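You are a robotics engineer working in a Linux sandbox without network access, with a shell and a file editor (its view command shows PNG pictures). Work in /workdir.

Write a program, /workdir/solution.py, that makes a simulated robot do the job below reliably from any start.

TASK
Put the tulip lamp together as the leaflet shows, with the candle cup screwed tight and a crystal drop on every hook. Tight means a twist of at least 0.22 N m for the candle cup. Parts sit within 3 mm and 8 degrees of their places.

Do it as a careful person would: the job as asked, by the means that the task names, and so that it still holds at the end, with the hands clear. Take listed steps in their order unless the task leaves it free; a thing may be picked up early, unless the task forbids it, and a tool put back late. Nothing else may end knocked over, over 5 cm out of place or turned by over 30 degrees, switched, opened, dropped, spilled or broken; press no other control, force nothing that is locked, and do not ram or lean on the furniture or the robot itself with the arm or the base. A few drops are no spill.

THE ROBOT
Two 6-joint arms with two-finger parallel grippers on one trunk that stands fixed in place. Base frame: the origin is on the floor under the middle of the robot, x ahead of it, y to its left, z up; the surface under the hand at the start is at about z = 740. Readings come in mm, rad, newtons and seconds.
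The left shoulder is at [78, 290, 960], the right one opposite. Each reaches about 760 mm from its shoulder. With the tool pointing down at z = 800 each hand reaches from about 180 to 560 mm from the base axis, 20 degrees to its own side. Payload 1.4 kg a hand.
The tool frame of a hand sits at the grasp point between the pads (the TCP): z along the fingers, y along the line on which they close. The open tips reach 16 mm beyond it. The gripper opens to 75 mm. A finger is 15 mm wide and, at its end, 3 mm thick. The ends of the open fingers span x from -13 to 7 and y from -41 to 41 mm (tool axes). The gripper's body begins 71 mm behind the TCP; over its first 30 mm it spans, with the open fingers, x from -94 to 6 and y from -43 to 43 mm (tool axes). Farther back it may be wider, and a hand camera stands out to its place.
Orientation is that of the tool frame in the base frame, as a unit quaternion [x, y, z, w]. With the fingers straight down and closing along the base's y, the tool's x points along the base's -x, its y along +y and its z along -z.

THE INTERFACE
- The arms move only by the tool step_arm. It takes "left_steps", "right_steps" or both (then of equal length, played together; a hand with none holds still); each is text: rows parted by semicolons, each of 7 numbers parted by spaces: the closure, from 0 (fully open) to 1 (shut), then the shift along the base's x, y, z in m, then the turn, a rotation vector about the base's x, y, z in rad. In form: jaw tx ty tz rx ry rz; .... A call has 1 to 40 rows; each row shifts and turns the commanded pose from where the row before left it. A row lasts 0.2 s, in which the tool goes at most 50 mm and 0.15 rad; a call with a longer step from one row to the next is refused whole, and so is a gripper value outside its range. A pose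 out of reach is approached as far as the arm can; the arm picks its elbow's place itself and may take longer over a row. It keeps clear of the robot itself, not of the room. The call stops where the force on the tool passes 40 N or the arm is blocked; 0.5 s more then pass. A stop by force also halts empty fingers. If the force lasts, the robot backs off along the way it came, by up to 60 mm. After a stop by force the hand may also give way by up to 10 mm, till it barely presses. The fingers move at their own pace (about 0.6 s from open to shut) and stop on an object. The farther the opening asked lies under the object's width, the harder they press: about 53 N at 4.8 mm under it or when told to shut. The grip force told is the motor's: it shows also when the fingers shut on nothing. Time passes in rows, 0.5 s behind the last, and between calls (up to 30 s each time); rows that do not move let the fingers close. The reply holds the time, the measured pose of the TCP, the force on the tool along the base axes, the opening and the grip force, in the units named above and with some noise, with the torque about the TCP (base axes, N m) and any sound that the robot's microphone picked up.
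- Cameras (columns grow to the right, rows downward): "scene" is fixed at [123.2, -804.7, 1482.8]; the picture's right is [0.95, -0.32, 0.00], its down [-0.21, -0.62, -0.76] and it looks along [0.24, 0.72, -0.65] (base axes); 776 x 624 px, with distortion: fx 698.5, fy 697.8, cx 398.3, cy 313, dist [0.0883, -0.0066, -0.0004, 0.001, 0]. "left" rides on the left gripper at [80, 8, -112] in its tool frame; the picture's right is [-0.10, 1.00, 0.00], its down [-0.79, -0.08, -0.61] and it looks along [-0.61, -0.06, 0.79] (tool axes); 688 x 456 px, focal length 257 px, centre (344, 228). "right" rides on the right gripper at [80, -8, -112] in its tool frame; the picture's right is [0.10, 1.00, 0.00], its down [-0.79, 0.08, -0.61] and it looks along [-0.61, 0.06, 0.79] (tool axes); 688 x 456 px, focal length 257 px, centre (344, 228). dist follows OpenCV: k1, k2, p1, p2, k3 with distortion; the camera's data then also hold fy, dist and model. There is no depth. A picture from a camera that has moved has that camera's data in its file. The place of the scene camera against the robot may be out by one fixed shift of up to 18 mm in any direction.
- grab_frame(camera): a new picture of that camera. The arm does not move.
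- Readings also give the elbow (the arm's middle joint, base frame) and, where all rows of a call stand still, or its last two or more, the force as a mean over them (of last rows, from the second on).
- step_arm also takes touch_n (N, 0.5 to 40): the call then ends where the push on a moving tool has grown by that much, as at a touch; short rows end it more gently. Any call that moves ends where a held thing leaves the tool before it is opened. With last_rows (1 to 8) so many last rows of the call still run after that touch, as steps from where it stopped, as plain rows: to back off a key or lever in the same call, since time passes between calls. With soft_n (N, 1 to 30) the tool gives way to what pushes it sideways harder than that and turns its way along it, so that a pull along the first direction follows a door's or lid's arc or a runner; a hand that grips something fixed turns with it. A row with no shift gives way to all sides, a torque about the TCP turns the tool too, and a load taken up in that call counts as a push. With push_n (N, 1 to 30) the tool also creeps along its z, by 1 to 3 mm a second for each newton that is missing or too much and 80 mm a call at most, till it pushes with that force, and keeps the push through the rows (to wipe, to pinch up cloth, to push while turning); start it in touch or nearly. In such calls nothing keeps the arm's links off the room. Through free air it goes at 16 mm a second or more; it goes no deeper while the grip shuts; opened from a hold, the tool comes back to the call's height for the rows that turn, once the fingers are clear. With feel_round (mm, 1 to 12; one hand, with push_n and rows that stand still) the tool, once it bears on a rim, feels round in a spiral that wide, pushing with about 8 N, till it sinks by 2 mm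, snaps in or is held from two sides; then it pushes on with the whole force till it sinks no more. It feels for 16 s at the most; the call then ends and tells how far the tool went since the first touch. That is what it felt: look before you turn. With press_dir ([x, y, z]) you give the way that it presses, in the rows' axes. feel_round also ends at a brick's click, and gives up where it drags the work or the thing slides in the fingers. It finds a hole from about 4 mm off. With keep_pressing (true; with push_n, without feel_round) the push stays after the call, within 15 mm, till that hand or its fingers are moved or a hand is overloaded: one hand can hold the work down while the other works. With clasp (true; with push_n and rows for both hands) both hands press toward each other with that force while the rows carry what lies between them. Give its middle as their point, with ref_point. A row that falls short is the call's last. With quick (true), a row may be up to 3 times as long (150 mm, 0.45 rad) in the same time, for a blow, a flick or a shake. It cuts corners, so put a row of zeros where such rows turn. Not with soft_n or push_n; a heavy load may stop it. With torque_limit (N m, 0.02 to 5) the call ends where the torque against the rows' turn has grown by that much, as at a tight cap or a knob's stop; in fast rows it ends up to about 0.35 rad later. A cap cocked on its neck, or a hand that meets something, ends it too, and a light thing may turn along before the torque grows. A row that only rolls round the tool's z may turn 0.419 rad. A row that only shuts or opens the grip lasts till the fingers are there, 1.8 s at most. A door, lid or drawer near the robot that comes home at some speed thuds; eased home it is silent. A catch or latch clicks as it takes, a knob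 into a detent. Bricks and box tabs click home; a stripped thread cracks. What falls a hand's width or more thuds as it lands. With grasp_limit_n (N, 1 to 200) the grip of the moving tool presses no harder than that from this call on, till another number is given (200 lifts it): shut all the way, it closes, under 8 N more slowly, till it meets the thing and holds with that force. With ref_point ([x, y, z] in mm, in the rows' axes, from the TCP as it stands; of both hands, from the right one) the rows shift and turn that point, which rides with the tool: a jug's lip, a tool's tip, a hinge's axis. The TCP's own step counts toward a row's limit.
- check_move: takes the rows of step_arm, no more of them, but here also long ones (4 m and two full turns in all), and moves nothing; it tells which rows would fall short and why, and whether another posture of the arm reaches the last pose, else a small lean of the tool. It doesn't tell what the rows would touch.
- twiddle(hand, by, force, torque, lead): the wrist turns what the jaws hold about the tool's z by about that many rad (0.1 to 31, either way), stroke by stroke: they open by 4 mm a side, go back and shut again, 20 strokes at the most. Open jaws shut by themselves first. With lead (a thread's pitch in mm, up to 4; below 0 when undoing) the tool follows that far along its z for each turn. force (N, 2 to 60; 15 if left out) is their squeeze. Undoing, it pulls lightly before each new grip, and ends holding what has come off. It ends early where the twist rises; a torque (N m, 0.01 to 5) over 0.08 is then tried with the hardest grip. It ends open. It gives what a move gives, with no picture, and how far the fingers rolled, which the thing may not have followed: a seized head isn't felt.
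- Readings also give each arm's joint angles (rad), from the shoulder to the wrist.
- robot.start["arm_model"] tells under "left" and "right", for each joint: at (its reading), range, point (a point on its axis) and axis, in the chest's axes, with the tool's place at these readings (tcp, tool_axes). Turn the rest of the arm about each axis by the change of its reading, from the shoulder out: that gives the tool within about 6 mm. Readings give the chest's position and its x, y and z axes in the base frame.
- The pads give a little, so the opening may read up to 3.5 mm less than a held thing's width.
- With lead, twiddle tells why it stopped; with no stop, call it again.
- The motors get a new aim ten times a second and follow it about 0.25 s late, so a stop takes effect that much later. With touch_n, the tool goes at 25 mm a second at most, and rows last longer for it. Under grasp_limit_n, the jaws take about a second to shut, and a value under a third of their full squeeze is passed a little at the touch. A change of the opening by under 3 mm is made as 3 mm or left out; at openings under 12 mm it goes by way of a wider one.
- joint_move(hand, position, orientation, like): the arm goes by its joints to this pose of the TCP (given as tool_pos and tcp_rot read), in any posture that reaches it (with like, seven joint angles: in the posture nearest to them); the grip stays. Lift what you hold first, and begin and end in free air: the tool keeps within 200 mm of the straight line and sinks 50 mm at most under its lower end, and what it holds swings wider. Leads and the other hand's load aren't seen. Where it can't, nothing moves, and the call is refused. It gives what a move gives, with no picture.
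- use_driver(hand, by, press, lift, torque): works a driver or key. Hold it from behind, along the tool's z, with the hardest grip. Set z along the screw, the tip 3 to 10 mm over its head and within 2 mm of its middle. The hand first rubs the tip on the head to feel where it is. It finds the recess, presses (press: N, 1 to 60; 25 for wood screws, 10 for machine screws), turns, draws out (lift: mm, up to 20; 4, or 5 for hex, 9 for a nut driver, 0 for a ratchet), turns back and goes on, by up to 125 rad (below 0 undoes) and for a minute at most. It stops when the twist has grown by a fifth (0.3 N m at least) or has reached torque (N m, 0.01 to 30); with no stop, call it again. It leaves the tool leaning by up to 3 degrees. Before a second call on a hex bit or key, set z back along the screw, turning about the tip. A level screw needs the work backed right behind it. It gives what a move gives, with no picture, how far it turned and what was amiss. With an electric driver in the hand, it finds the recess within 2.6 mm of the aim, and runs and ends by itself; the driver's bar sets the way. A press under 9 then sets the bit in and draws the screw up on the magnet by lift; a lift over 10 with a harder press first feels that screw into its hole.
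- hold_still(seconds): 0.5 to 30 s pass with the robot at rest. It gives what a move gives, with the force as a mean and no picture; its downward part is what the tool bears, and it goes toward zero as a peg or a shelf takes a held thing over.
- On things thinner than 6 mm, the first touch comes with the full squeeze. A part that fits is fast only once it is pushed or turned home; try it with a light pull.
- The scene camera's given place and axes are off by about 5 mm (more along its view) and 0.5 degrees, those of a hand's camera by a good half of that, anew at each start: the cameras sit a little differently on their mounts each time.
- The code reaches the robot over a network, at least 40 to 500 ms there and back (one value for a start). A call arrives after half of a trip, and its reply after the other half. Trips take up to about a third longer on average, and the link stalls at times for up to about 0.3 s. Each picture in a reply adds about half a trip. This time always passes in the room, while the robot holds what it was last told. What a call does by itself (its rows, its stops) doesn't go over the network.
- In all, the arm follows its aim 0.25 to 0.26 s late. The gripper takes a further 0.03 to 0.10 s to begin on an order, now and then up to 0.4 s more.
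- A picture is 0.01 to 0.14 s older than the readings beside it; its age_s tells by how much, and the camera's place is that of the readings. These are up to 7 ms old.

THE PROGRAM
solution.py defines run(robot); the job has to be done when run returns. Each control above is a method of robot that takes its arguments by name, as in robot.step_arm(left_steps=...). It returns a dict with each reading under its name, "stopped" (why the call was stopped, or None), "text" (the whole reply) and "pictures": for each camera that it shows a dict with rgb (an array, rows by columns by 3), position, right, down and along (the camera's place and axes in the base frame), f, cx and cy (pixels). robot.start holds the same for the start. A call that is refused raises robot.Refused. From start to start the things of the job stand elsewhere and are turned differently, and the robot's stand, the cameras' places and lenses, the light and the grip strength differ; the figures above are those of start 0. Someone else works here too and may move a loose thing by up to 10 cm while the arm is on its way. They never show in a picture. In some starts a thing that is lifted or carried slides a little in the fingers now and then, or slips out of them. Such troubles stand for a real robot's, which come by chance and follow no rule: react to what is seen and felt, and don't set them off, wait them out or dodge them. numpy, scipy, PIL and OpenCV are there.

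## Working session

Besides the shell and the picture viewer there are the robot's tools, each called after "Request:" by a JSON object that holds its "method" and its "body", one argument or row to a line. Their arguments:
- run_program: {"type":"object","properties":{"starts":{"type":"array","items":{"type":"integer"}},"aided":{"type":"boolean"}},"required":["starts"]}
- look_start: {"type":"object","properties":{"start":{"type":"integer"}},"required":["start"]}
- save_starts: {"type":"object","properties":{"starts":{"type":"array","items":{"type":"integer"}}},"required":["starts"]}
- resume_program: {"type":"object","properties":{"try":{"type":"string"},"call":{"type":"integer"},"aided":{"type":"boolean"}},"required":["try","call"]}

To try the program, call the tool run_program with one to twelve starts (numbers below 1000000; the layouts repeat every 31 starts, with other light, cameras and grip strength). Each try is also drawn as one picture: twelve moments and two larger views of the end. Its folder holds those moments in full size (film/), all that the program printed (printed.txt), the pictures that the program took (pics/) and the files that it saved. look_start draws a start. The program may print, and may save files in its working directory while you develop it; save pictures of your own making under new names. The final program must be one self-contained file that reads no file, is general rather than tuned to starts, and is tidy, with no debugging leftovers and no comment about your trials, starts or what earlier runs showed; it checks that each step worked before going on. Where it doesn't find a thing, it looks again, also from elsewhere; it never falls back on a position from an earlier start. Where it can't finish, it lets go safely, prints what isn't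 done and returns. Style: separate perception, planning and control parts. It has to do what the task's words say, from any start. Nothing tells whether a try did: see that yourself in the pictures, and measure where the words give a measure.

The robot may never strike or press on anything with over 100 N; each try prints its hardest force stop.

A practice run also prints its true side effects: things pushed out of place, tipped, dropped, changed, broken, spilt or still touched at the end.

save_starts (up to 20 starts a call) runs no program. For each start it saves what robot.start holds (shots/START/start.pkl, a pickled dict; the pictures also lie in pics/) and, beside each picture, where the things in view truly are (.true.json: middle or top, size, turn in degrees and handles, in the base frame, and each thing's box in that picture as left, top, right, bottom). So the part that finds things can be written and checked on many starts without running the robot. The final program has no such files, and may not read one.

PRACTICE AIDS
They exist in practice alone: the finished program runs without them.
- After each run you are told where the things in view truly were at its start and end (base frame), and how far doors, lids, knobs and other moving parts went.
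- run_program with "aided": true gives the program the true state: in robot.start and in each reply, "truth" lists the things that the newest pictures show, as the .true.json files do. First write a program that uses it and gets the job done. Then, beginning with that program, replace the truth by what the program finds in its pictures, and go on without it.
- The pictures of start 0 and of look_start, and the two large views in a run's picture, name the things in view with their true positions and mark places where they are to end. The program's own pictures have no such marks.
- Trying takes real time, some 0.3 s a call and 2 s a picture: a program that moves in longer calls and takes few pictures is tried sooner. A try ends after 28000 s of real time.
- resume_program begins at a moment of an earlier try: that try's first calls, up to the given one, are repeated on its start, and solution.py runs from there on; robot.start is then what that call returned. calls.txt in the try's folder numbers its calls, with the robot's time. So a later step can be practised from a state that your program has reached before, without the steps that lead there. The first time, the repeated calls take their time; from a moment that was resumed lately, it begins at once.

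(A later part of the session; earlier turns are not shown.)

```bash
cd /workdir && cat src/35_search.py src/40_world.py
```

```text
# ======================================================================
# Perception: searching the table for a kind of thing
# ======================================================================

# The main material, how far inside and outside of the silhouette to test it, the turn after
# which the thing looks the same, and the step in which turns are tried.
Looks = namedtuple("Looks", "material depth period step")
LOOKS = {
    "foot": Looks(RED, 9.0, 0, 0),
    "shade": Looks(RED, 7.0, 0, 0),
    "dish": Looks(BRASS, 7.0, 0, 0),
    "rack": Looks(BEECH, 11.0, 180 * DEG, 10 * DEG),
    "leaflet": Looks(PALE, 18.0, 360 * DEG, 7.5 * DEG),
    "stem": Looks(RED, 5.0, 0, 0),
    "cup": Looks(BRASS, 5.0, 0, 0),
    "block": Looks(BEECH, 7.0, 90 * DEG, 15 * DEG),
    "candle": Looks(PALE, 4.5, 0, 0),
}
ELEVATION_STEP = 8 * DEG


@lru_cache(maxsize=None)
def silhouette_taps(kind, elevation, bearing):
    """Pairs of points just inside and outside the silhouette, for an eye toward +x."""
    shape, looks = SHAPES[kind], LOOKS[kind]
    eye = shape.middle + (350 + shape.size) * (np.cos(elevation) * level(bearing) + np.sin(elevation) * UP)
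    lines = shape.outline(eye, shape.size / 10)
    lines = chosen(lines, (lines.inner != PLAIN) & (lines.radius == 0))
    across = unit(np.cross(lines.along, lines.point - eye))
    inner, outer = (np.r_[lines.point - side * across, lines.point + side * across] for side in (looks.depth, -looks.depth))
    good = shape.hides(eye, 3 * inner - 2 * eye) & ~shape.hides(eye, 3 * outer - 2 * eye)
    good = np.flatnonzero(good)[::max(good.sum() // 40, 1)]
    return tuple((points[good] @ rotation(UP * bearing)).astype(np.float32) for points in (inner, outer))


class Grid:
    """Places on the table at which things are looked for."""

    def __init__(self, low, high, spacing=6.0):
        self.spacing = spacing
        x, y = np.meshgrid(*(np.arange(a, b, spacing) for a, b in zip(low, high)), indexing="ij")
        self.shape = x.shape
        self.points = np.c_[x.ravel(), y.ravel(), np.full(x.size, TABLE_Z)]

    def widened(self, scores, radius):
        """The best score within a radius of each place."""
        size = 2 * int(radius / self.spacing) + 1
        disc = cv2.getStructuringElement(cv2.MORPH_ELLIPSE, (size, size))
        return cv2.dilate(scores.reshape(self.shape), disc).ravel()

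    def distances(self, point):
        return np.hypot(*(self.points[:, :2] - point[:2]).T)


class TableTop:
    """The extent of the table: the hull of the places where the pictures show its wood."""

    def __init__(self, views):
        self.grid = Grid((120, -760), (1120, 760), 8.0)
        votes = np.zeros(self.grid.shape)
        for view in views:
            pixels, depth = view.project(self.grid.points.reshape(self.grid.shape + (3,)))
            in_sight = (depth > 50) & (pixels > 0).all(2) & (pixels < view.corner).all(2)
            votes += in_sight * (sample(view.maps[WALNUT], pixels) - 0.7 * sample(view.maps[PALE], pixels))
        wood = cv2.morphologyEx(np.uint8(votes > 0.8), cv2.MORPH_OPEN, np.ones((5, 5)))
        patches = cv2.findContours(wood, cv2.RETR_EXTERNAL, cv2.CHAIN_APPROX_SIMPLE)[0]
        if not patches:
            raise Trouble("the table isn't in sight")
        corners = max(patches, key=cv2.contourArea)[:, 0, ::-1] * self.grid.spacing + self.grid.points[0, :2]
        self.sides = ConvexHull(corners).equations

    def margin(self, points):
        """How far points lie within the table's edge."""
        return -(np.asarray(points)[..., :2] @ self.sides[:, :2].T + self.sides[:, 2]).max(-1)


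def material_at(view, material, places, toward, taps):
    """The mean of a material's map at these taps, for a thing at each place that faces `toward`."""
    camera = inverse(view.frame.world())
    axes = np.stack([toward, np.cross(UP, toward), np.broadcast_to(UP, toward.shape)], axis=1) @ camera[:3, :3].T
    local = apply(camera, places).astype(np.float32)[:, None] + taps @ axes.astype(np.float32)
    pixels = view.f * local[..., :2] / np.maximum(local[..., 2:], 1) + (view.centre - 0.5).astype(np.float32)
    return cv2.remap(view.maps[material], pixels, None, cv2.INTER_LINEAR, borderMode=cv2.BORDER_CONSTANT)


def score_places(view, kind, grid, free):
    """How well a thing standing at each place would explain the picture, and its best turn there."""
    looks = LOOKS[kind]
    sight = view.frame.world()[:3, 3] - grid.points - SHAPES[kind].middle * UP
    toward = unit(sight * (1, 1, 0))
    bins = np.round(np.arcsin(unit(sight)[:, 2]) / ELEVATION_STEP).astype(int)
    pixel, depth = view.project(grid.points + SHAPES[kind].middle * UP)
    border = SHAPES[kind].size * view.f / np.maximum(depth, 1)[:, None] / 2
    bins[~free | (depth < 90) | (pixel < -border).any(1) | (pixel > view.corner + border).any(1)] = 0
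    scores, yaws = np.zeros(len(sight), np.float32), np.zeros(len(sight))
    bearings = np.arange(0, looks.period - 1e-6, looks.step) if looks.period else [0.0]
    for elevation, bearing in product(np.unique(bins[bins > 0]), bearings):
        k = np.flatnonzero(bins == elevation)
        if kind == "leaflet":                                   # it faces the robot
            k = k[toward[k] @ level(bearing) > np.cos(40 * DEG)]
        if not len(k):
            continue
        inner, outer = silhouette_taps(kind, elevation * ELEVATION_STEP, bearing)
        k = k[material_at(view, looks.material, grid.points[k], toward[k], inner[::5]).mean(1) > 0.25]
        if len(k):
            inside, outside = (material_at(view, looks.material, grid.points[k], toward[k], taps) for taps in (inner, outer))
            score = (inside - outside).mean(1)
            better = score > scores[k]
            scores[k[better]] = score[better]
            yaws[k[better]] = np.arctan2(toward[k[better], 1], toward[k[better], 0]) - bearing
    return scores, yaws


def footprint_gaps(grid, kind, others):
    """For each place, how far a thing there would be from the other things."""
    radius = {"rack": 65.0, "leaflet": 60.0, "block": 30.0}.get(kind) or SHAPES[kind].pieces[0].r.max()
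    gaps = np.full(len(grid.points), np.inf)
    for body in others:
        local = apply(inverse(body.frame.world()), grid.points + 5 * UP)
        gaps = np.minimum(gaps, body.shape.distance(local, within=radius) - radius)
    return gaps


Sighting = namedtuple("Sighting", "view pose score")


def find_on_table(views, kind, grid, table, others, doubt):
    """The sightings of a thing that agree best, in views whose cameras may be off by `doubt` mm."""
    free = (footprint_gaps(grid, kind, others) > -8) & (table.margin(grid.points) > (40 if kind == "leaflet" else -10))
    maps = [score_places(view, kind, grid, free) for view in views]
    votes = sum(grid.widened(np.maximum(scores - 0.2, 0) ** 2, doubt) for scores, _ in maps)
    near = grid.distances(grid.points[np.argmax(votes)]) <= doubt + grid.spacing
    sightings = []
    for view, (scores, yaws) in zip(views, maps):
        k = np.argmax(scores * near)
        if scores[k] > 0.3 and near[k]:
            sightings.append(Sighting(view, upright(*grid.points[k, :2], yaws[k]), float(scores[k])))
    return sorted(sightings, key=lambda sighting: -sighting.score)


def hook_turn(views, dish):
    """The turn about its own axis that lays the hooks of a dish with this pose on brass."""
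    turns = np.arange(-30, 30, 2) * DEG
    wire = HOOK[1] + np.linspace(0, 0.9, 6)[:, None] * (HOOK[2] - HOOK[1])
    angles = (turns[:, None] + np.arange(6) * 60 * DEG)[..., None]
    points = np.stack(np.broadcast_arrays(np.cos(angles) * wire[:, 0], np.sin(angles) * wire[:, 0], wire[:, 1]), axis=-1)
    scores = np.zeros(len(turns))
    for view in views:
        brass = view.maps[BRASS]
        thin = cv2.GaussianBlur(brass - cv2.morphologyEx(brass, cv2.MORPH_OPEN, np.ones((9, 9))), (0, 0), 1.2)
        pixels = view.project(apply(dish, points.reshape(len(turns), -1, 3)))[0]
        scores += sample(thin, pixels).mean(1)
    return turns[np.argmax(scores)]


# ======================================================================
# Perception: the state of the workplace
# ======================================================================

def standing(shift, turn=0.0):
    """The spread of a thing that stands on the table."""
    return (shift, shift, 0, 0, 0, turn)


def loose(shift, turn):
    return (shift,) * 3 + (turn,) * 3


def kind_of(name):
    return name.split()[0]


def frozen(item):
    """A copy of a body or view that no fit moves."""
    item = copy(item)
    item.frame = Frame(item.frame.world())
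    if isinstance(item, View):
        item.screens = [frozen(screen) for screen in item.screens]
    else:
        item.fitted = False
    return item


class Workplace:
    """Keeps one consistent estimate of the arms, the cameras and the things."""

    LANDMARKS = ("foot", "dish", "stem", "cup", "shade", "candle")
    DRIFT = 0.03                # the share of its prior spread that each unknown regains per look

    def __init__(self, robot):
        self.robot = robot
        self.hands = [Hand(name, robot.start) for name in HANDS]
        self.scene_camera = Frame(camera_pose(robot.start["pictures"]["scene"]), loose(12, 0.012))
        self.belief = Belief()
        self.things = {}
        self.table = None

    def other(self, hand):
        return self.hands[1 - self.hands.index(hand)]

    def pose(self, name):
        return self.things[name].frame.world()

    def carried_by(self, name):
        """The names of the things that rest on this one."""
        return [body.name for body in self.things.values() if body.frame.parent is self.things[name].frame]

    # ---- what rests on what

    def stand(self, name, T, doubt=25.0):
        """Enter a thing as standing on the table about there."""
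        spread = standing(doubt, 0.2 if name in ("dish", "rack", "leaflet", "block", "foot") else 0)
        self.attach(name, None, upright(T[0, 3], T[1, 3], heading(T[:, 0])), spread)

    def attach(self, name, parent, local, spread, axes=None):
        body = self.things.setdefault(name, Body(name, SHAPES[kind_of(name)], Frame(local)))
        body.frame.seat(local, spread, parent, axes)

    def loosen(self, name, spread, axes=None):
        """Allow for a thing having shifted on what carries it."""
        frame = self.things[name].frame
        frame.seat(frame.local(), spread, frame.parent, axes)

    # ---- pictures

    def view(self, hand=None, picture=None):
        """A picture from a hand's camera, or from the scene camera, with what may hide things in it."""
        camera = hand.name if hand else "scene"
        picture = picture or self.robot.grab_frame(camera=camera)["pictures"][camera]
        view = View(picture, hand.calibration.camera_frame(hand.frame.parent) if hand else self.scene_camera)
        for each in self.hands:
            view.screens += each.screens() + ([] if each is hand else each.link_screens())
        return view

    def _commit(self, fit):
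        lasting = [self.scene_camera.unknowns] + [body.frame.unknowns for body in self.things.values()]
        fit.commit(lasting + [unknowns for hand in self.hands for unknowns in hand.calibration.lasting()])
        self.belief.covariance += self.DRIFT ** 2 * np.eye(len(self.belief.covariance))

    def gauge_camera(self, hand, view):
        """Learn how a hand's camera sits on its mount from the edges of the fingers."""
        view = copy(view)
        view.screens = []
        fingers = Body(hand.name, finger_borders(hand.opening), Frame(np.eye(4), loose(0.2, 0), view.frame.parent))
        self._commit(Fit([view], [fingers], self.belief).run((10, 6, 3, 2)))

    def refine(self, views, reaches=(9, 5, 3, 2)):
        """Fit everything to these views, but for things that aren't where they should be."""
        bodies = [copy(body) for body in self.things.values()]
        fit = Fit(views, bodies, self.belief).run(reaches)
        support = {body.name: fit.support(body) for body in bodies}
        if any(each.doubtful() for each in support.values()):
            fit.undo()
            for body in bodies:
                body.fitted = not support[body.name].doubtful()
            fit = Fit(views, bodies, self.belief).run(reaches)
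            support.update({body.name: fit.support(body) for body in bodies if body.fitted})
        self._commit(fit)
        return support

    def best_pose(self, name, poses, spread, views):
        """Of the fits of one thing that begin at these poses, the pose and support of the best."""
        views = [frozen(view) for view in views]
        apart = [name] + (self.carried_by(name) if name in self.things else [])
        others = [frozen(body) for body in self.things.values() if body.name not in apart]
        results = []
        for T in poses:
            body = Body(name, SHAPES[kind_of(name)], Frame(T, spread))
            support = Fit(views, [body] + others).run((14, 7, 3, 2)).support(body)
            results.append((body.frame.world(), support))
        return max(results, key=lambda result: result[1].found * result[1].share(), default=(None, Support(0, 0)))

    # ---- finding things on the table

    def search(self, kind, views, near=None):
        """Look for a thing that stands on the table, all over it or near a place, and enter it if found."""
        grid = (Grid((170, -660), (1060, 660), 8.0) if near is None
                else Grid(near[:2] - 130, near[:2] + 130, 4.0))
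        apart = [kind] + (self.carried_by(kind) if kind in self.things else [])
        others = [body for body in self.things.values() if body.name not in apart]
        poses = [seen.pose for seen in find_on_table(views, kind, grid, self.table, others, 12)]
        if kind in ("leaflet", "block"):
            poses = [T @ upright(0, 0, turn, 0) for T in poses[:4] for turn in (0, -0.13, 0.13)]
        else:
            poses = poses[:2]
        T, support = self.best_pose(kind, poses, standing(25, 0.2), views)
        if support.found < 15 or support.share() < 0.33:
            return False
        if kind == "dish":
            T = T @ upright(0, 0, hook_turn(views, T), 0)
        elif kind in self.things and kind != "leaflet":
            old = heading(self.pose(kind)[:, 0])
            period = LOOKS[kind].period
            T = upright(T[0, 3], T[1, 3], old + (wrap(heading(T[:, 0]) - old, period) if period else 0))
        self.stand(kind, T, 8.0)
        return True

    def _align(self, views):
        """Move the cameras till the sightings of each landmark fall on one place."""
        grid, matches = Grid((170, -660), (900, 660), 8.0), []
        for kind in self.LANDMARKS:
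            sightings = find_on_table(views, kind, grid, self.table, self.things.values(), 45)
            if len(sightings) >= 2:
                self.stand(kind, sightings[0].pose)
                middle = np.tile(SHAPES[kind].middle * UP, (2, 1))
                matches += [Match(view, self.things[kind], middle, np.eye(2), view.project(apply(T, middle))[0],
                                  np.full(2, 0.15 * score ** 2)) for view, T, score in sightings]
        fit = Fit(views, list(self.things.values()), self.belief)
        fit.matches = matches
        for scale in (20, 12, 8, 5, 3, 2, 2):
            fit.step(scale)
        return fit.run((7, 4, 2))

    def survey(self, views):
        """Find the things, and how the arms and cameras are off, from views all over the table."""
        self.things, self.table = {}, TableTop(views)
        aligned = self._align(views)
        self.things, self.table = {}, TableTop(views)
        for kind in LOOKS:
            self.search(kind, views)
        self.enter_drops()
        self._commit(Fit(views, list(self.things.values()), self.belief, aligned).run((5, 3, 2)))

    def enter_drops(self):
        if "rack" in self.things:
            for k, hole in enumerate(RACK_HOLES):
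                self.attach(f"drop {k + 1}", self.things["rack"].frame, pose(hole), (0.7, 0.7, 0, 0.02, 0.02, 0.05))
```

```bash
cd /workdir && cat src/50_planning.py
```

```text
# ======================================================================
# Planning: room to move
# ======================================================================

AMPLE = 30.0                    # gaps wider than this are all the same


def gap(a, b):
    """The gap between two solids, each a shape with its pose."""
    (shape_a, T_a), (shape_b, T_b) = a, b
    rough = np.linalg.norm(apply(T_a, shape_a.middle) - apply(T_b, shape_b.middle)) - shape_a.size - shape_b.size
    if rough > AMPLE:
        return rough
    a_in_b = inverse(T_b) @ T_a
    rough = shape_b.distance(apply(a_in_b, shape_a.middle)[None], np.inf)[0] - shape_a.size
    if rough > AMPLE:
        return rough
    return min(shape_b.distance(apply(a_in_b, shape_a.cloud), AMPLE).min(),
               shape_a.distance(apply(inverse(a_in_b), shape_b.cloud), AMPLE).min())


def height_over_table(solid):
    shape, T = solid
    return (shape.cloud @ T[2, :3]).min() + T[2, 3] - TABLE_Z


def load_of(hand):
    """What a hand holds, as a shape with its pose in the tool frame."""
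    return hand.held and (hand.held.shape, hand.held.frame.local())


def arm_solids(hand, q, opening, load=None):
    """The fingers, palm, camera, wrist, forearm, upper arm and, if any, the load."""
    T = hand.tool_at(q)
    links = hand.kinematics.link_solids(hand.calibration.true_joints(q))[::-1]
    return ([(finger_shape(round(opening)), T), (PALM, T), (STALK, T)] + links
            + ([(load[0], T @ load[1])] if load else []))


def present_solids(hand):
    return arm_solids(hand, hand.q, hand.opening, load_of(hand))


class Clearance:
    """Measures how far one arm, with its load, keeps from everything else.

    The fingers may touch the things in `felt`, the load those in `met`; "table" may be among them.
    """

    def __init__(self, place, hand, opening, load=None, felt=(), met=(), absent=(), extra=()):
        self.hand, self.opening, self.load, self.felt, self.met = hand, opening, load, felt, met
        self.obstacles = [(name, (body.shape, body.frame.world())) for name, body in place.things.items()
                          if name not in absent and all(body is not each.held for each in place.hands)]
        self.obstacles += [(None, solid) for solid in extra]

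    def __call__(self, q, needed=-np.inf):
        """The least gap at a posture; the search ends at one under `needed`."""
        least = AMPLE
        for k, solid in enumerate(arm_solids(self.hand, q, self.opening, self.load)):
            spared = self.felt if k == 0 else self.met if k == 6 else ()
            if "table" not in spared:
                least = min(least, height_over_table(solid))
            others = [other for name, other in self.obstacles if name not in spared]
            for other in others + [(part, np.eye(4)) for part in TRUNK if k not in (4, 5)]:
                if least < needed:
                    return least
                least = min(least, gap(solid, other))
        return least

    def allows(self, path, margin):
        order = sorted(range(len(path)), key=lambda k: (k + 1) % 3)
        return all(self.hand.kinematics.slack(path[k]) > 0 and self(path[k], margin) >= margin for k in order)


def densified(corners, step=0.045):
    """The postures along straight pieces in joint space, without the first."""
    weights = np.array([1.3, 1.3, 1.0, 0.7, 0.6, 0.35])
    return [q for a, b in zip(corners, corners[1:])
            for q in np.linspace(a, b, int(np.linalg.norm((b - a) * weights) / step) + 2)[1:]]


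def straight(hand, start, end, step=8.0):
    """The postures that take the tool straight from one pose to another, or None."""
    d = difference(start, end)
    count = int(max(np.linalg.norm(d[:3]), 100 * np.linalg.norm(d[3:])) / step) + 1
    path = [hand.posture_for(blend(start, end, k / count)) for k in range(1, count + 1)]
    return path if all(hand.kinematics.slack(q) > 0 for q in path) else None


def route(clearance, goal):
    """A free way from the present posture to another, or None."""
    start = clearance.hand.q
    raised = np.array([0, -1.0, 0.15, 0.6, 0, 0])
    ways = [[]] + [vias for lift in (0.12, 0.25, 0.45) for vias in (
        [goal + lift * raised], [start + lift * raised], [start + lift * raised, goal + lift * raised])]
    dice = np.random.default_rng(0)
    for _ in range(60):
        detour = dice.uniform(0, 0.6) * raised + dice.normal(0, (0.25, 0.2, 0.25, 0.35, 0.35, 0.3))
        ways += [[(start + goal) / 2 + detour], [start + detour / 2, goal + detour / 2]]
    ends = min(clearance(start), clearance(goal)) - 1.5
    for margin, tried in ((min(ends, 22), ways[:10]), (min(ends, 12), ways), (min(ends, 5), ways)):
        for vias in tried:
            path = densified([start] + vias + [goal])
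            if clearance.allows(path, margin):
                return path
    return None


def strain(hand, q):
    """How much a posture is to be avoided; infinite if it can't be had."""
    slack = hand.kinematics.slack(q)
    if slack < 0.06:
        return np.inf
    return 0.1 / slack + 0.6 * (q[4] - np.pi / 2) ** 2 + 0.08 * q[5] ** 2


def crowding(least_gap, needed=3.0):
    return np.inf if least_gap < needed else 8 / least_gap


def cheapest(candidates, surcharge):
    """The best of some (cost, item) pairs, once a costly surcharge is added to the promising ones."""
    best_cost, best = np.inf, None
    for cost, item in sorted(candidates, key=lambda candidate: candidate[0]):
        if cost + 0.5 >= best_cost:
            break
        cost += surcharge(item)
        if cost < best_cost:
            best_cost, best = cost, item
    return best_cost, best


# ======================================================================
# Planning: where to take hold and how to put down
# ======================================================================

# The tool's pose on an upright part, the fingers' opening before and at the grip, and a cost.
Hold = namedtuple("Hold", "tool opening width cost")
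Pick = namedtuple("Pick", "hand hold tool")
STANDOFF = 50.0


def hold_on_axis(height, tilt, pad=(0, 0, 0)):
    """The tool pose that has this point between the pads on the part's axis."""
    return pose(UP * height, tool_axes(0, tilt * DEG)) @ pose(-np.array(pad, float))


def pinch_on_rim(swing, side):
    """The tool pose that has the shade's flared lip between the pads, swung in the plane of that lip."""
    flare = rotation([0, -SHADE_FLARE, 0]) @ np.diag([-1.0, 1, -1]) @ rotation(UP * side * 90 * DEG)
    return pose((-SHADE_LIP[0], 0, SHADE_LIP[1]), flare @ rotation([0, swing * DEG, 0])) @ pose((-swing / 20, 0, -9.5))


def holds_of(kind):
    if kind == "foot":
        return [Hold(hold_on_axis(122, tilt), 45, 7.8, abs(tilt - 25) / 60) for tilt in (0, 15, 30, 45, 60, 70)]
    if kind == "stem":
        return [Hold(hold_on_axis(56, tilt, (0, 0, 4)), 68, 37.5, abs(tilt - 40) / 50) for tilt in (15, 30, 40, 50, 60, 68)]
    if kind == "dish":
        return [Hold(hold_on_axis(6.5, tilt, (tilt / 14, 0, 12.5)), 48, 32, tilt / 60) for tilt in (0, 10, 20, 30, 40, 50)]
    if kind == "cup":
        return [Hold(hold_on_axis(28, tilt, (0, 0, 7)), 75, 55, tilt / 30) for tilt in (0, 15, 30, 45)]
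    if kind == "candle":
        return [Hold(hold_on_axis(52, tilt, (0, 0, 4)), 48, 20, abs(tilt - 35) / 50) for tilt in (15, 25, 35, 45, 55, 65)]
    if kind == "drop":
        return [Hold(hold_on_axis(height, tilt, (0, 0, 7)), 34, 14.5, abs(tilt - 57) / 20 + abs(height - 34) / 20)
                for tilt in (47, 52, 57, 62) for height in (34, 38)]
    return [Hold(pinch_on_rim(swing, side), 26, 2.5, 0.5 * (swing / 30) ** 2) for swing in (0, 15, 30, 45, 58) for side in (1, -1)]


def backed_off(tool, distance=STANDOFF):
    return shifted(tool, -distance * tool[:3, 2])


def on_cup(T, hold, turn):
    return upright(T[0, 3], T[1, 3], turn, T[2, 3]) @ hold.tool


def hanging_pose(hook, turn):
    """Where a drop hangs. A hook's pose lies on the dish's axis, with x along the hook."""
    return hook @ upright(HOOK[1, 0], 0, turn, HOOK[1, 1] - EYE_PLAY - EYE_HEIGHT)


def longest_run(flags):
    """The indices of the longest unbroken stretch of true flags that lie on a circle."""
    best, run = [], []
    for k in list(range(len(flags))) * 2:
        run = (run + [k])[-len(flags):] if flags[k] else []
        best = max(best, run, key=len)
    return best


class Planner:
    """Chooses holds, places and viewpoints."""

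    def __init__(self, place):
        self.place = place

    def lamp_parts(self):
        parts = ["foot"]
        for name in parts:
            parts += self.place.carried_by(name)
        return parts

    def pick(self, name, later, hands=None, holds=None):
        """The best way to take a thing. `later` tells what a hand's hold costs further on."""
        place, T = self.place, self.place.pose(name)
        turns = np.r_[-5, 0, 5, 175, 180, 185] if kind_of(name) == "drop" else np.arange(0, 360, 10)
        candidates = []
        for hand, hold in product(hands or place.hands, holds or holds_of(kind_of(name))):
            tools = [T @ upright(0, 0, turn * DEG, 0) @ hold.tool for turn in turns]
            costs = np.array([strain(hand, hand.posture_for(tool)) for tool in tools])
            if np.isfinite(costs).any():
                costs += hold.cost + later(hand, hold)
                candidates += [(cost, Pick(hand, hold, tool)) for cost, tool in zip(costs, tools) if cost < np.inf]

        def surcharge(pick):
            hand, hold, tool = pick
            clearance = Clearance(place, hand, hold.opening, felt=[name])
            postures = [hand.posture_for(each) for each in (tool, backed_off(tool, 25), backed_off(tool))]
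            if min(hand.kinematics.slack(q) for q in postures + [hand.posture_for(shifted(tool, 30 * UP))]) < 0.03:
                return np.inf
            return crowding(min(clearance(q, 3) for q in postures))
        return cheapest(candidates, surcharge)[1]

    def put(self, hand, name, grip, opening, goals, approach, met, absent=()):
        """The best of some poses for a part that has the pose `grip` in the hand, with its cost.

        The part comes to its goal from `approach`, given in its own axes, and may touch those in `met`.
        """
        load, back = (self.place.things[name].shape, grip), inverse(grip)
        loaded = Clearance(self.place, hand, opening, load, met=met, absent=[name, *absent])

        def postures(goal):
            tool = goal @ back
            return [hand.posture_for(T) for T in (tool, goal @ pose(approach) @ back, backed_off(tool, 35))]
        candidates = [(max(strain(hand, q) for q in postures(goal)), goal) for goal in goals
                      if strain(hand, hand.posture_for(goal @ back)) < np.inf]
        return cheapest([each for each in candidates if each[0] < np.inf],
                        lambda goal: crowding(min(loaded(q, 2) for q in postures(goal)[:2]), 2))

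    def turning(self, wanted):
        """A hand and hold that turn the cup clockwise, with the turn to begin at and the longest stroke."""
        T, step = self.place.pose("cup"), 10 * DEG
        candidates = []
        for hand, hold in product(self.place.hands, holds_of("cup")):
            postures = [hand.posture_for(on_cup(T, hold, k * step)) for k in range(36)]
            run = longest_run([strain(hand, q) < 2.2 for q in postures])
            if len(run) > 3:
                candidates.append((hold.cost + max(wanted / step / len(run), 1), (hand, hold, postures, run)))

        def surcharge(candidate):
            hand, hold, postures, run = candidate
            clearance = Clearance(self.place, hand, hold.opening, felt=["cup"])
            before, run[:] = len(run), longest_run([k in run and clearance(postures[k], 6) >= 6 for k in range(36)])
            return max(wanted / step / len(run), 1) - max(wanted / step / before, 1) if len(run) > 3 else np.inf
        best = cheapest(candidates, surcharge)[1]
        if best is None:
            raise Trouble("no hand can turn the cup")
        hand, hold, _, run = best
        stroke = min(wanted, (len(run) - 1) * step)
        return hand, hold, run[0] * step + ((len(run) - 1) * step + stroke) / 2, stroke

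    def hanging(self, hand, name, grip, opening, hooks, absent=()):
        """The best pose at which to leave a drop on one of these hooks, with its cost."""
        inward = np.sign((inverse(grip)[:3, 2])[0])
        goals = [hanging_pose(hook, (90 + 90 * inward + twist) * DEG) for hook in hooks for twist in (-14, 0, 14)]
        return self.put(hand, name, grip, opening, goals, (-33 * inward, 0, 13), ["dish"], absent)

    def viewpoint(self, hand, points, beside, keep_off=(), across=None):
        """A posture from which a hand's camera sees these points well, if given across this line of sight."""
        place, target = self.place, np.mean(points, axis=0)
        mount = hand.calibration.mount.local()
        screens = [solid for _, solid in Clearance(place, hand, hand.opening, extra=beside).obstacles]
        clearance = Clearance(place, hand, hand.opening, load_of(hand), extra=beside + list(keep_off))
        eyes = [target + distance * (np.cos(rise) * level(azimuth) + np.sin(rise) * UP) for distance in (170, 220, 290)
                for rise in np.array([8, 22, 40]) * DEG for azimuth in np.arange(0, 360, 15) * DEG]
        tools = [pose(eye, tool_axes(heading(target - eye) + aside * DEG, tilt * DEG)) @ pose(-mount[:3, 3])
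                 for eye in eyes if np.hypot(*(eye - hand.base())[:2]) < 520
                 for aside, tilt in product((-32, 0, 32), (10, 30, 50, 70))]

        def cost_of(tool):
            camera = tool @ mount
            local = apply(inverse(camera), points)
            slopes = np.abs(local[:, :2]) / np.maximum(local[:, 2:], 1)
            if (slopes > (1.1, 0.75)).any():
                return np.inf
            sight = target - camera[:3, 3]
            alike = 0 if across is None else (unit(sight * (1, 1, 0)) @ unit(across * (1, 1, 0))) ** 2
            return np.linalg.norm(sight) / 100 + 3 * alike + 1.5 * unit(sight)[2] ** 2 + 0.5 * slopes.max()
        options = [(cost_of(tool), tool) for tool in tools]
        options = [(cost, hand.posture_for(tool)) for cost, tool in options if cost < np.inf]
        candidates = [(cost + strain(hand, q), q) for cost, q in options] + [(cost_of(hand.tool()) - 0.6, hand.q)]

        def surcharge(q):
            tool = hand.tool_at(q)
            eye, hidden = apply(tool, mount[:3, 3]), np.zeros(len(points), bool)
            fronts = points + 22 * unit(eye - points)
            for shape, T in screens + [(finger_shape(round(hand.opening), 3), tool), (PALM, tool)]:
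                hidden |= shape.hides(apply(inverse(T), eye), apply(inverse(T), fronts))
            return np.inf if hidden.mean() > 0.7 else 5 * hidden.mean() + crowding(clearance(q, 18), 18)
        return cheapest([each for each in candidates if each[0] < np.inf], surcharge)[1]

    def free_spots(self, radius, absent):
        """Places on the table with this much room round them, and the room that each has."""
        grid = Grid((260, -420), (620, 421), 15.0)
        room = np.full(len(grid.points), 150.0)
        for name, body in self.place.things.items():
            if name not in absent and all(body is not hand.held for hand in self.place.hands):
                local = inverse(body.frame.world())
                for z in (5, 35, 110):
                    room = np.minimum(room, body.shape.distance(apply(local, grid.points + z * UP), 150))
        good = (room > radius) & (self.place.table.margin(grid.points) > min(radius, 60) + 12)
        return grid.points[good], room[good]

    def lamp_spot(self):
        """Where to build: within one hand's reach from above and the other's from the side, with room."""
        spots, room = self.free_spots(66, ["foot"])
        if not len(spots):
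            raise Trouble("there is no room for the lamp")
        near, far = np.sort([np.hypot(*(spots - hand.base())[:, :2].T) for hand in self.place.hands], axis=0)
        to_rack = min(self.place.hands, key=lambda hand: np.linalg.norm(hand.base() - self.place.pose("rack")[:3, 3]))
        hanging = np.hypot(*(spots - to_rack.base())[:, :2].T)
        cost = (np.maximum(near - 385, 0) / 50 + np.maximum(near - 480, 0) / 10 + np.maximum(300 - near, 0) / 40 + np.maximum(far - 540, 0) / 50
                + np.maximum(450 - hanging, 0) / 15 + (np.maximum(130 - room, 0) / 45) ** 2)
        return spots[np.argmin(cost)]
```

```bash
cd /workdir && cat src/60_control.py src/70_skills.py
```

```text
# ======================================================================
# Control: moving joints that are soft and stick
# ======================================================================

class Drive:
    """Commands one arm, leading each joint by what its friction swallows."""

    SLACK = np.array([0.0072, 0.008, 0.007, 0.012, 0.0135, 0.0105])     # rad, at no load
    SLACK_PER_TORQUE = np.array([0, 0.0016, 0.0015, 0.008, 0.004, 0])   # rad per N m
    DROOP_PER_TORQUE = np.array([0, 0.00045, 0.00055, 0.002, 0.002, 0])
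    GIVE = np.array([0.0125, 0.0125, 0.0125, 0.085, 0.085, 0.085])            # rad per N m of load
    PULSE_YIELD = 0.42          # how far a joint goes per rad that a one-row pulse exceeds its sticking

    def __init__(self, hand):
        self.hand = hand
        self.command = hand.q.copy()
        self.closure = 1 - hand.opening / FULL_OPENING
        self.bias = np.zeros(6)
        self.push = 0.0             # N, straight down

    def load_torques(self, q):
        """What the weight of the thing held, or the hand's push, puts on each joint."""
        held = self.hand.held
        T, points, axes = self.hand.kinematics.chain(q)
        point = apply(T @ held.frame.local(), held.shape.middle) if held else T[:3, 3]
        weight = 9.81 * MASSES[kind_of(held.name)] if held else 0.0
        return (weight - self.push) * (np.cross(point - points, -UP) * axes).sum(1) / 1000

    def aim(self, q, sense=0):
        """The command that holds a posture, or that drags the joints to it in the given senses."""
        own, load = self.hand.kinematics.weight_torques(q), self.load_torques(q)
        slack = self.SLACK + self.SLACK_PER_TORQUE * np.abs(own + load)
        return q + self.bias + sense * slack - self.DROOP_PER_TORQUE * own - self.GIVE * load

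    def commands_along(self, postures):
        """A command for each posture; joints that have next to no way to go are left to stick."""
        anchor, sense, commands = self.hand.q, np.zeros(6), []
        moving = np.ptp(np.r_[[anchor], postures], axis=0) > 0.002
        for q in postures:
            change = np.where(moving & (np.abs(q - anchor) > 0.0003), q - anchor, 0)
            sense, anchor = np.where(change == 0, sense, np.sign(change)), anchor + change
            commands.append(self.aim(q, sense))
        return commands

    def pulse(self, change):
        """Commands that make joints slip by these small angles and stick again."""
        q, sense = self.hand.q, np.sign(change)
        return [self.aim(q), self.aim(q, sense) + 0.004 * sense + change / self.PULSE_YIELD, self.aim(q + change)]

    def rows(self, commands):
        """The rows that give these commands, as (closure, shift, turn)."""
        rows, before = [], self.hand.kinematics.forward(self.command)
        for self.command in commands:
            after = self.hand.kinematics.forward(self.command)
            step = difference(before, after)
            pieces = int(max(np.linalg.norm(step[:3]) / 49, np.linalg.norm(step[3:]) / 0.148)) + 1
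            rows += [np.r_[self.closure, step[:3] / 1000 / pieces, step[3:] / pieces]] * pieces
            before = after
        return rows

    def learn(self, goal, joints, gain):
        """Take part of a free move's miss as lasting."""
        self.bias = np.clip(self.bias + gain * joints * np.clip(goal - self.hand.q, -0.015, 0.015), -0.05, 0.05)


class Motion:
    """Plays paths on the robot and keeps the hands' readings fresh."""

    def __init__(self, robot, hands):
        self.robot, self.hands = robot, hands
        self.drives = {hand: Drive(hand) for hand in hands}
        self.reply = robot.start

    def _take(self, reply):
        self.reply = reply
        for hand in self.hands:
            hand.read(reply)
        return reply

    def _play(self, hand, commands, **options):
        """Returns why the call stopped, or None."""
        rows = self.drives[hand].rows(commands)
        for first in range(0, len(rows), 40):
            text = "; ".join(" ".join(f"{x:.7f}" for x in row) for row in rows[first:first + 40])
            stopped = self._take(self.robot.step_arm(**{f"{hand.name}_steps": text}, **options))["stopped"]
            if stopped:
                self.resume(hand)
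                return stopped
        return None

    def resume(self, hand):
        """After a call that ended where it chose to, make the command the present posture."""
        drive = self.drives[hand]
        drive.command = drive.aim(hand.q)
        T = hand.kinematics.forward(drive.command)
        try:
            self._take(self.robot.joint_move(hand=hand.name, position=T[:3, 3].tolist(),
                                             orientation=Rotation.from_matrix(T[:3, :3]).as_quat().tolist()))
        except self.robot.Refused:
            drive.command = hand.q.copy()

    def follow(self, hand, path, speed=200.0, free=True, **options):
        """Go through postures at about this speed in mm/s. Returns why the call stopped, or None."""
        drive, start = self.drives[hand], hand.q
        commands = drive.commands_along(timed(hand.kinematics, [start] + list(path), speed))
        stopped = self._play(hand, commands + commands[-1:] * 2 + [drive.aim(path[-1])] * free, **options)
        if free and not stopped:
            drive.learn(path[-1], np.abs(path[-1] - start) > 0.012, 0.35)
        return stopped

    def relax(self, hand):
        """Stop pressing on whatever the hand touches."""
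        self._play(hand, [self.drives[hand].aim(hand.q)])

    def bear_down(self, hand, force):
        """Push straight down with this force, also through the moves that follow."""
        drive, commands = self.drives[hand], []
        for drive.push in np.linspace(drive.push, force, 5)[1:]:
            commands.append(drive.aim(hand.q))
        return self._play(hand, commands)

    def nudge(self, hand, change):
        """Move joints by a few mrad."""
        drive = self.drives[hand]
        change = np.where(np.abs(change) > 0.001, change, 0)
        goal = hand.q + change
        self._play(hand, drive.pulse(change))
        drive.learn(goal, change != 0, 0.8)

    def jaws(self, hand, opening, force=200):
        drive = self.drives[hand]
        drive.closure = float(np.clip(1 - opening / FULL_OPENING, 0, 1))
        self._play(hand, [drive.command] * 2, grasp_limit_n=force)

    def twist(self, hand):
        """How hard the hand turns clockwise, seen from above."""
        return self.reply[f"{hand.name}_moment"][2]

    def wait(self, seconds):
        return self._take(self.robot.hold_still(seconds=seconds))


def timed(kinematics, path, speed, row_time=0.2):
    """Postures a row apart along a path, easing in and out."""
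    path = np.array(path)
    poses = [kinematics.forward(q) for q in path]
    steps = np.array([difference(a, b) for a, b in zip(poses, poses[1:])])
    lengths = np.max([np.linalg.norm(steps[:, :3], axis=1), 300 * np.linalg.norm(steps[:, 3:], axis=1),
                      300 * np.abs(np.diff(path, axis=0)).max(1)], axis=0) + 1e-6
    way = np.r_[0, np.cumsum(lengths)]
    count = int(way[-1] / (speed * row_time)) + 1
    ease = [0.3, 0.7] if count > 2 else []
    pace = np.array(ease + [1.0] * (count - len(ease)) + ease[::-1])
    stops = np.cumsum(pace) / pace.sum() * way[-1]
    return np.transpose([np.interp(stops, way, joint) for joint in path.T])
# ======================================================================
# Skills: looking, moving, taking and fitting
# ======================================================================

# Where the left hand looks over the table from: x, y, z, then heading and tilt in degrees.
SURVEY = [(300, 170, 1010, -30, 8), (440, 330, 1000, -20, 20), (330, 330, 1040, 12, 14), (250, 400, 1000, -10, 5)]
GRIP_FORCES = {"shade": 25, "candle": 20, "drop": 25}            # N; the other parts get the full squeeze


def survey_posture(hand, stop):
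    x, y, z, azimuth, tilt = stop
    return hand.kinematics.joints(pose((x, y * hand.side, z), tool_axes(azimuth * DEG * hand.side, tilt * DEG)))


class Worker:
    """What the robot can do with any of the things."""

    def __init__(self, robot):
        self.place = Workplace(robot)
        self.planner = Planner(self.place)
        self.motion = Motion(robot, self.place.hands)

    # ---- moving

    def travel(self, hand, q, give_way=True):
        """Go to a posture through free air; the other arm makes way if it has to."""
        place, other = self.place, self.place.other(hand)
        beside = present_solids(other)
        in_the_way = min(gap(a, b) for a in arm_solids(hand, q, hand.opening, load_of(hand)) for b in beside) < 25
        path = None if in_the_way and give_way else route(
            Clearance(place, hand, hand.opening, load_of(hand), extra=beside), q)
        if path is None and give_way:
            self.park(other)
            return self.travel(hand, q, give_way=False)
        if path is None:
            raise Trouble(f"the {hand.name} arm has no free way")
        if self.motion.follow(hand, path, 150.0 if hand.held else 220.0):
            raise Trouble(f"the {hand.name} arm was stopped on its way")

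    def park(self, hand):
        self.travel(hand, survey_posture(hand, SURVEY[-1]), give_way=False)

    def reach(self, hand, *tools, speed=80.0, free=True):
        """Take the tool along straight lines. Unless it moves `free`, it goes on pressing at the end."""
        path = []
        for start, end in zip((hand.tool(),) + tools, tools):
            piece = straight(hand, start, end)
            if piece is None:
                raise Trouble(f"the {hand.name} arm can't reach there")
            path += piece
        if self.motion.follow(hand, path, speed, free):
            raise Trouble(f"the {hand.name} hand met something")

    def trim(self, hand, point, target, way, tolerance):
        """Nudge the wrist till a point of the tool frame lies on the line through `target` along `way`."""
        across = np.eye(3) - np.outer(way, way)
        for attempt in range(6):
            here = apply(hand.tool(), point)
            error = across @ (target - here)
            if np.linalg.norm(error) < tolerance or np.linalg.norm(error) > 8 or attempt == 5:
                return np.linalg.norm(error) < tolerance
            change = np.linalg.lstsq(across @ hand.point_jacobian(here)[:, 3:5], error, rcond=None)[0]
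            self.motion.nudge(hand, np.r_[0, 0, 0, np.clip(change, -0.012, 0.012), 0])

    # ---- looking

    def survey(self):
        """Look over the whole table."""
        place, pictures = self.place, self.motion.robot.start["pictures"]
        views = []
        if place.table is None:
            views = [place.view(hand, pictures[hand.name]) for hand in place.hands] + [place.view(None, pictures["scene"])]
            for hand, view in zip(place.hands, views):
                place.gauge_camera(hand, view)
        for hand in place.hands:
            self.motion.jaws(hand, 0)
            self.park(hand)
        for hand in place.hands:
            for stop in SURVEY:
                self.travel(hand, survey_posture(hand, stop))
                views.append(place.view(hand))
            place.gauge_camera(hand, views[-1])
        place.survey(views + [place.view()])

    def look(self, *hands):
        """Bring the estimate up to date from these hands' cameras. Returns each thing's support."""
        place = self.place
        for hand in place.hands:
            if hand.held:
                place.loosen(hand.held.name, (1.5, 0.4, 1.5, 0.015, 0.04, 0.015), np.eye(4))
        views = [place.view(hand) for hand in hands]
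        support = place.refine(views)
        astray = [name for name, body in place.things.items() if body.frame.parent is None and support[name].doubtful()]
        if [name for name in astray if place.search(name, views, place.pose(name)[:3, 3])]:
            support = place.refine(views)
        return support

    def watch(self, hand, points, worker_postures):
        """Put the other hand where its camera sees these points from the side."""
        other = self.place.other(hand)
        beside, *later = [arm_solids(hand, q, hand.opening, load_of(hand)) for q in worker_postures]
        eye = apply(hand.tool_at(worker_postures[0]), CAMERA_PLACE)
        q = self.planner.viewpoint(other, np.array(points), beside, sum(later, []), np.mean(points, axis=0) - eye)
        if q is not None and np.abs(q - other.q).max() > 0.01:
            self.travel(other, q, give_way=False)

    # ---- taking and leaving

    def pick_up(self, name, later, hands=None, holds=None):
        """Take a thing and lift it clear. Returns the hand and its hold."""
        place = self.place
        for _ in range(5):
            pick = self.planner.pick(name, later, hands, holds)
            if pick is None:
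                raise Trouble(f"the {name} is out of reach")
            if self.approach(name, pick) and self.close_on(name, pick.hand, pick.hold):
                self.reach(pick.hand, shifted(pick.hand.tool(), 32 * UP))
                if self.look(pick.hand)[name].sure() and self.holds(pick.hand, pick.hold):
                    return pick.hand, pick.hold
                raise Trouble(f"the {name} slipped out")
        raise Trouble(f"the {name} couldn't be taken")

    def approach(self, name, pick):
        """Bring the open fingers round a thing. Returns False if it has been moved."""
        place, (hand, hold, tool) = self.place, pick
        planned = place.pose(name)
        on_part = inverse(planned) @ tool
        self.motion.jaws(hand, hold.opening)
        self.travel(hand, hand.posture_for(backed_off(tool)))
        for distance in (14, 0):
            seen = self.look(hand)[name].sure()
            if not seen or np.linalg.norm(place.pose(name)[:3, 3] - planned[:3, 3]) > 12:
                self.reach(hand, backed_off(tool))
                return False
            tool = place.pose(name) @ on_part
            self.reach(hand, backed_off(tool, distance))
        self.trim(hand, np.zeros(3), tool[:3, 3], tool[:3, 2], 1.5)
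        return True

    def close_on(self, name, hand, hold):
        place = self.place
        self.motion.jaws(hand, 0, GRIP_FORCES.get(kind_of(name), 200))
        if not self.holds(hand, hold):
            self.motion.jaws(hand, hold.opening)
            self.reach(hand, backed_off(hand.tool()))
            return False
        grip = inverse(hand.tool()) @ place.pose(name)
        pinched = inverse(hand.tool()) @ place.pose(name) @ hold.tool
        grip[1, 3] -= pinched[1, 3]
        hand.held = place.things[name]
        place.attach(name, hand.frame, grip, loose(1.0, 0.02))
        return True

    @staticmethod
    def holds(hand, hold):
        return max(hold.width - 5, 0.4) < hand.opening < hold.width + 3

    def let_go(self, hand, hold, parent, spread):
        """Open the fingers, take the thing as resting on `parent`, and draw back."""
        place, name = self.place, hand.held.name
        T = place.pose(name)
        hand.held = None
        self.motion.jaws(hand, hold.opening)
        self.motion.relax(hand)
        if parent is None:
            place.stand(name, T, 3.0)
        else:
            place.attach(name, place.things[parent].frame, inverse(place.pose(parent)) @ T, spread)
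        self.reach(hand, backed_off(hand.tool(), 35))

    def move_to(self, name, spot):
        """Stand a thing at another place on the table."""
        planner = self.planner
        goals = [upright(*spot[:2], turn * DEG) for turn in range(0, 360, 10)]

        def put(hand, grip, hold):
            return planner.put(hand, name, grip, hold.opening, goals, 30 * UP, ["table"])
        hand, hold = self.pick_up(name, lambda hand, hold: put(hand, inverse(hold.tool), hold)[0])
        goal = put(hand, hand.held.frame.local(), hold)[1]
        self.travel(hand, self.posture_with(hand, shifted(goal, 30 * UP)))
        self.look(hand)
        self.reach(hand, self.tool_with(hand, shifted(goal, -1.5 * UP)), speed=40.0, free=False)
        self.let_go(hand, hold, None, None)
        if not self.look(hand)[name].sure():
            raise Trouble(f"the {name} isn't where it was put")

    @staticmethod
    def tool_with(hand, T):
        """The tool's pose at which what it holds has this one."""
        return T @ inverse(hand.held.frame.local())

    def posture_with(self, hand, T):
        return hand.posture_for(self.tool_with(hand, T))
```

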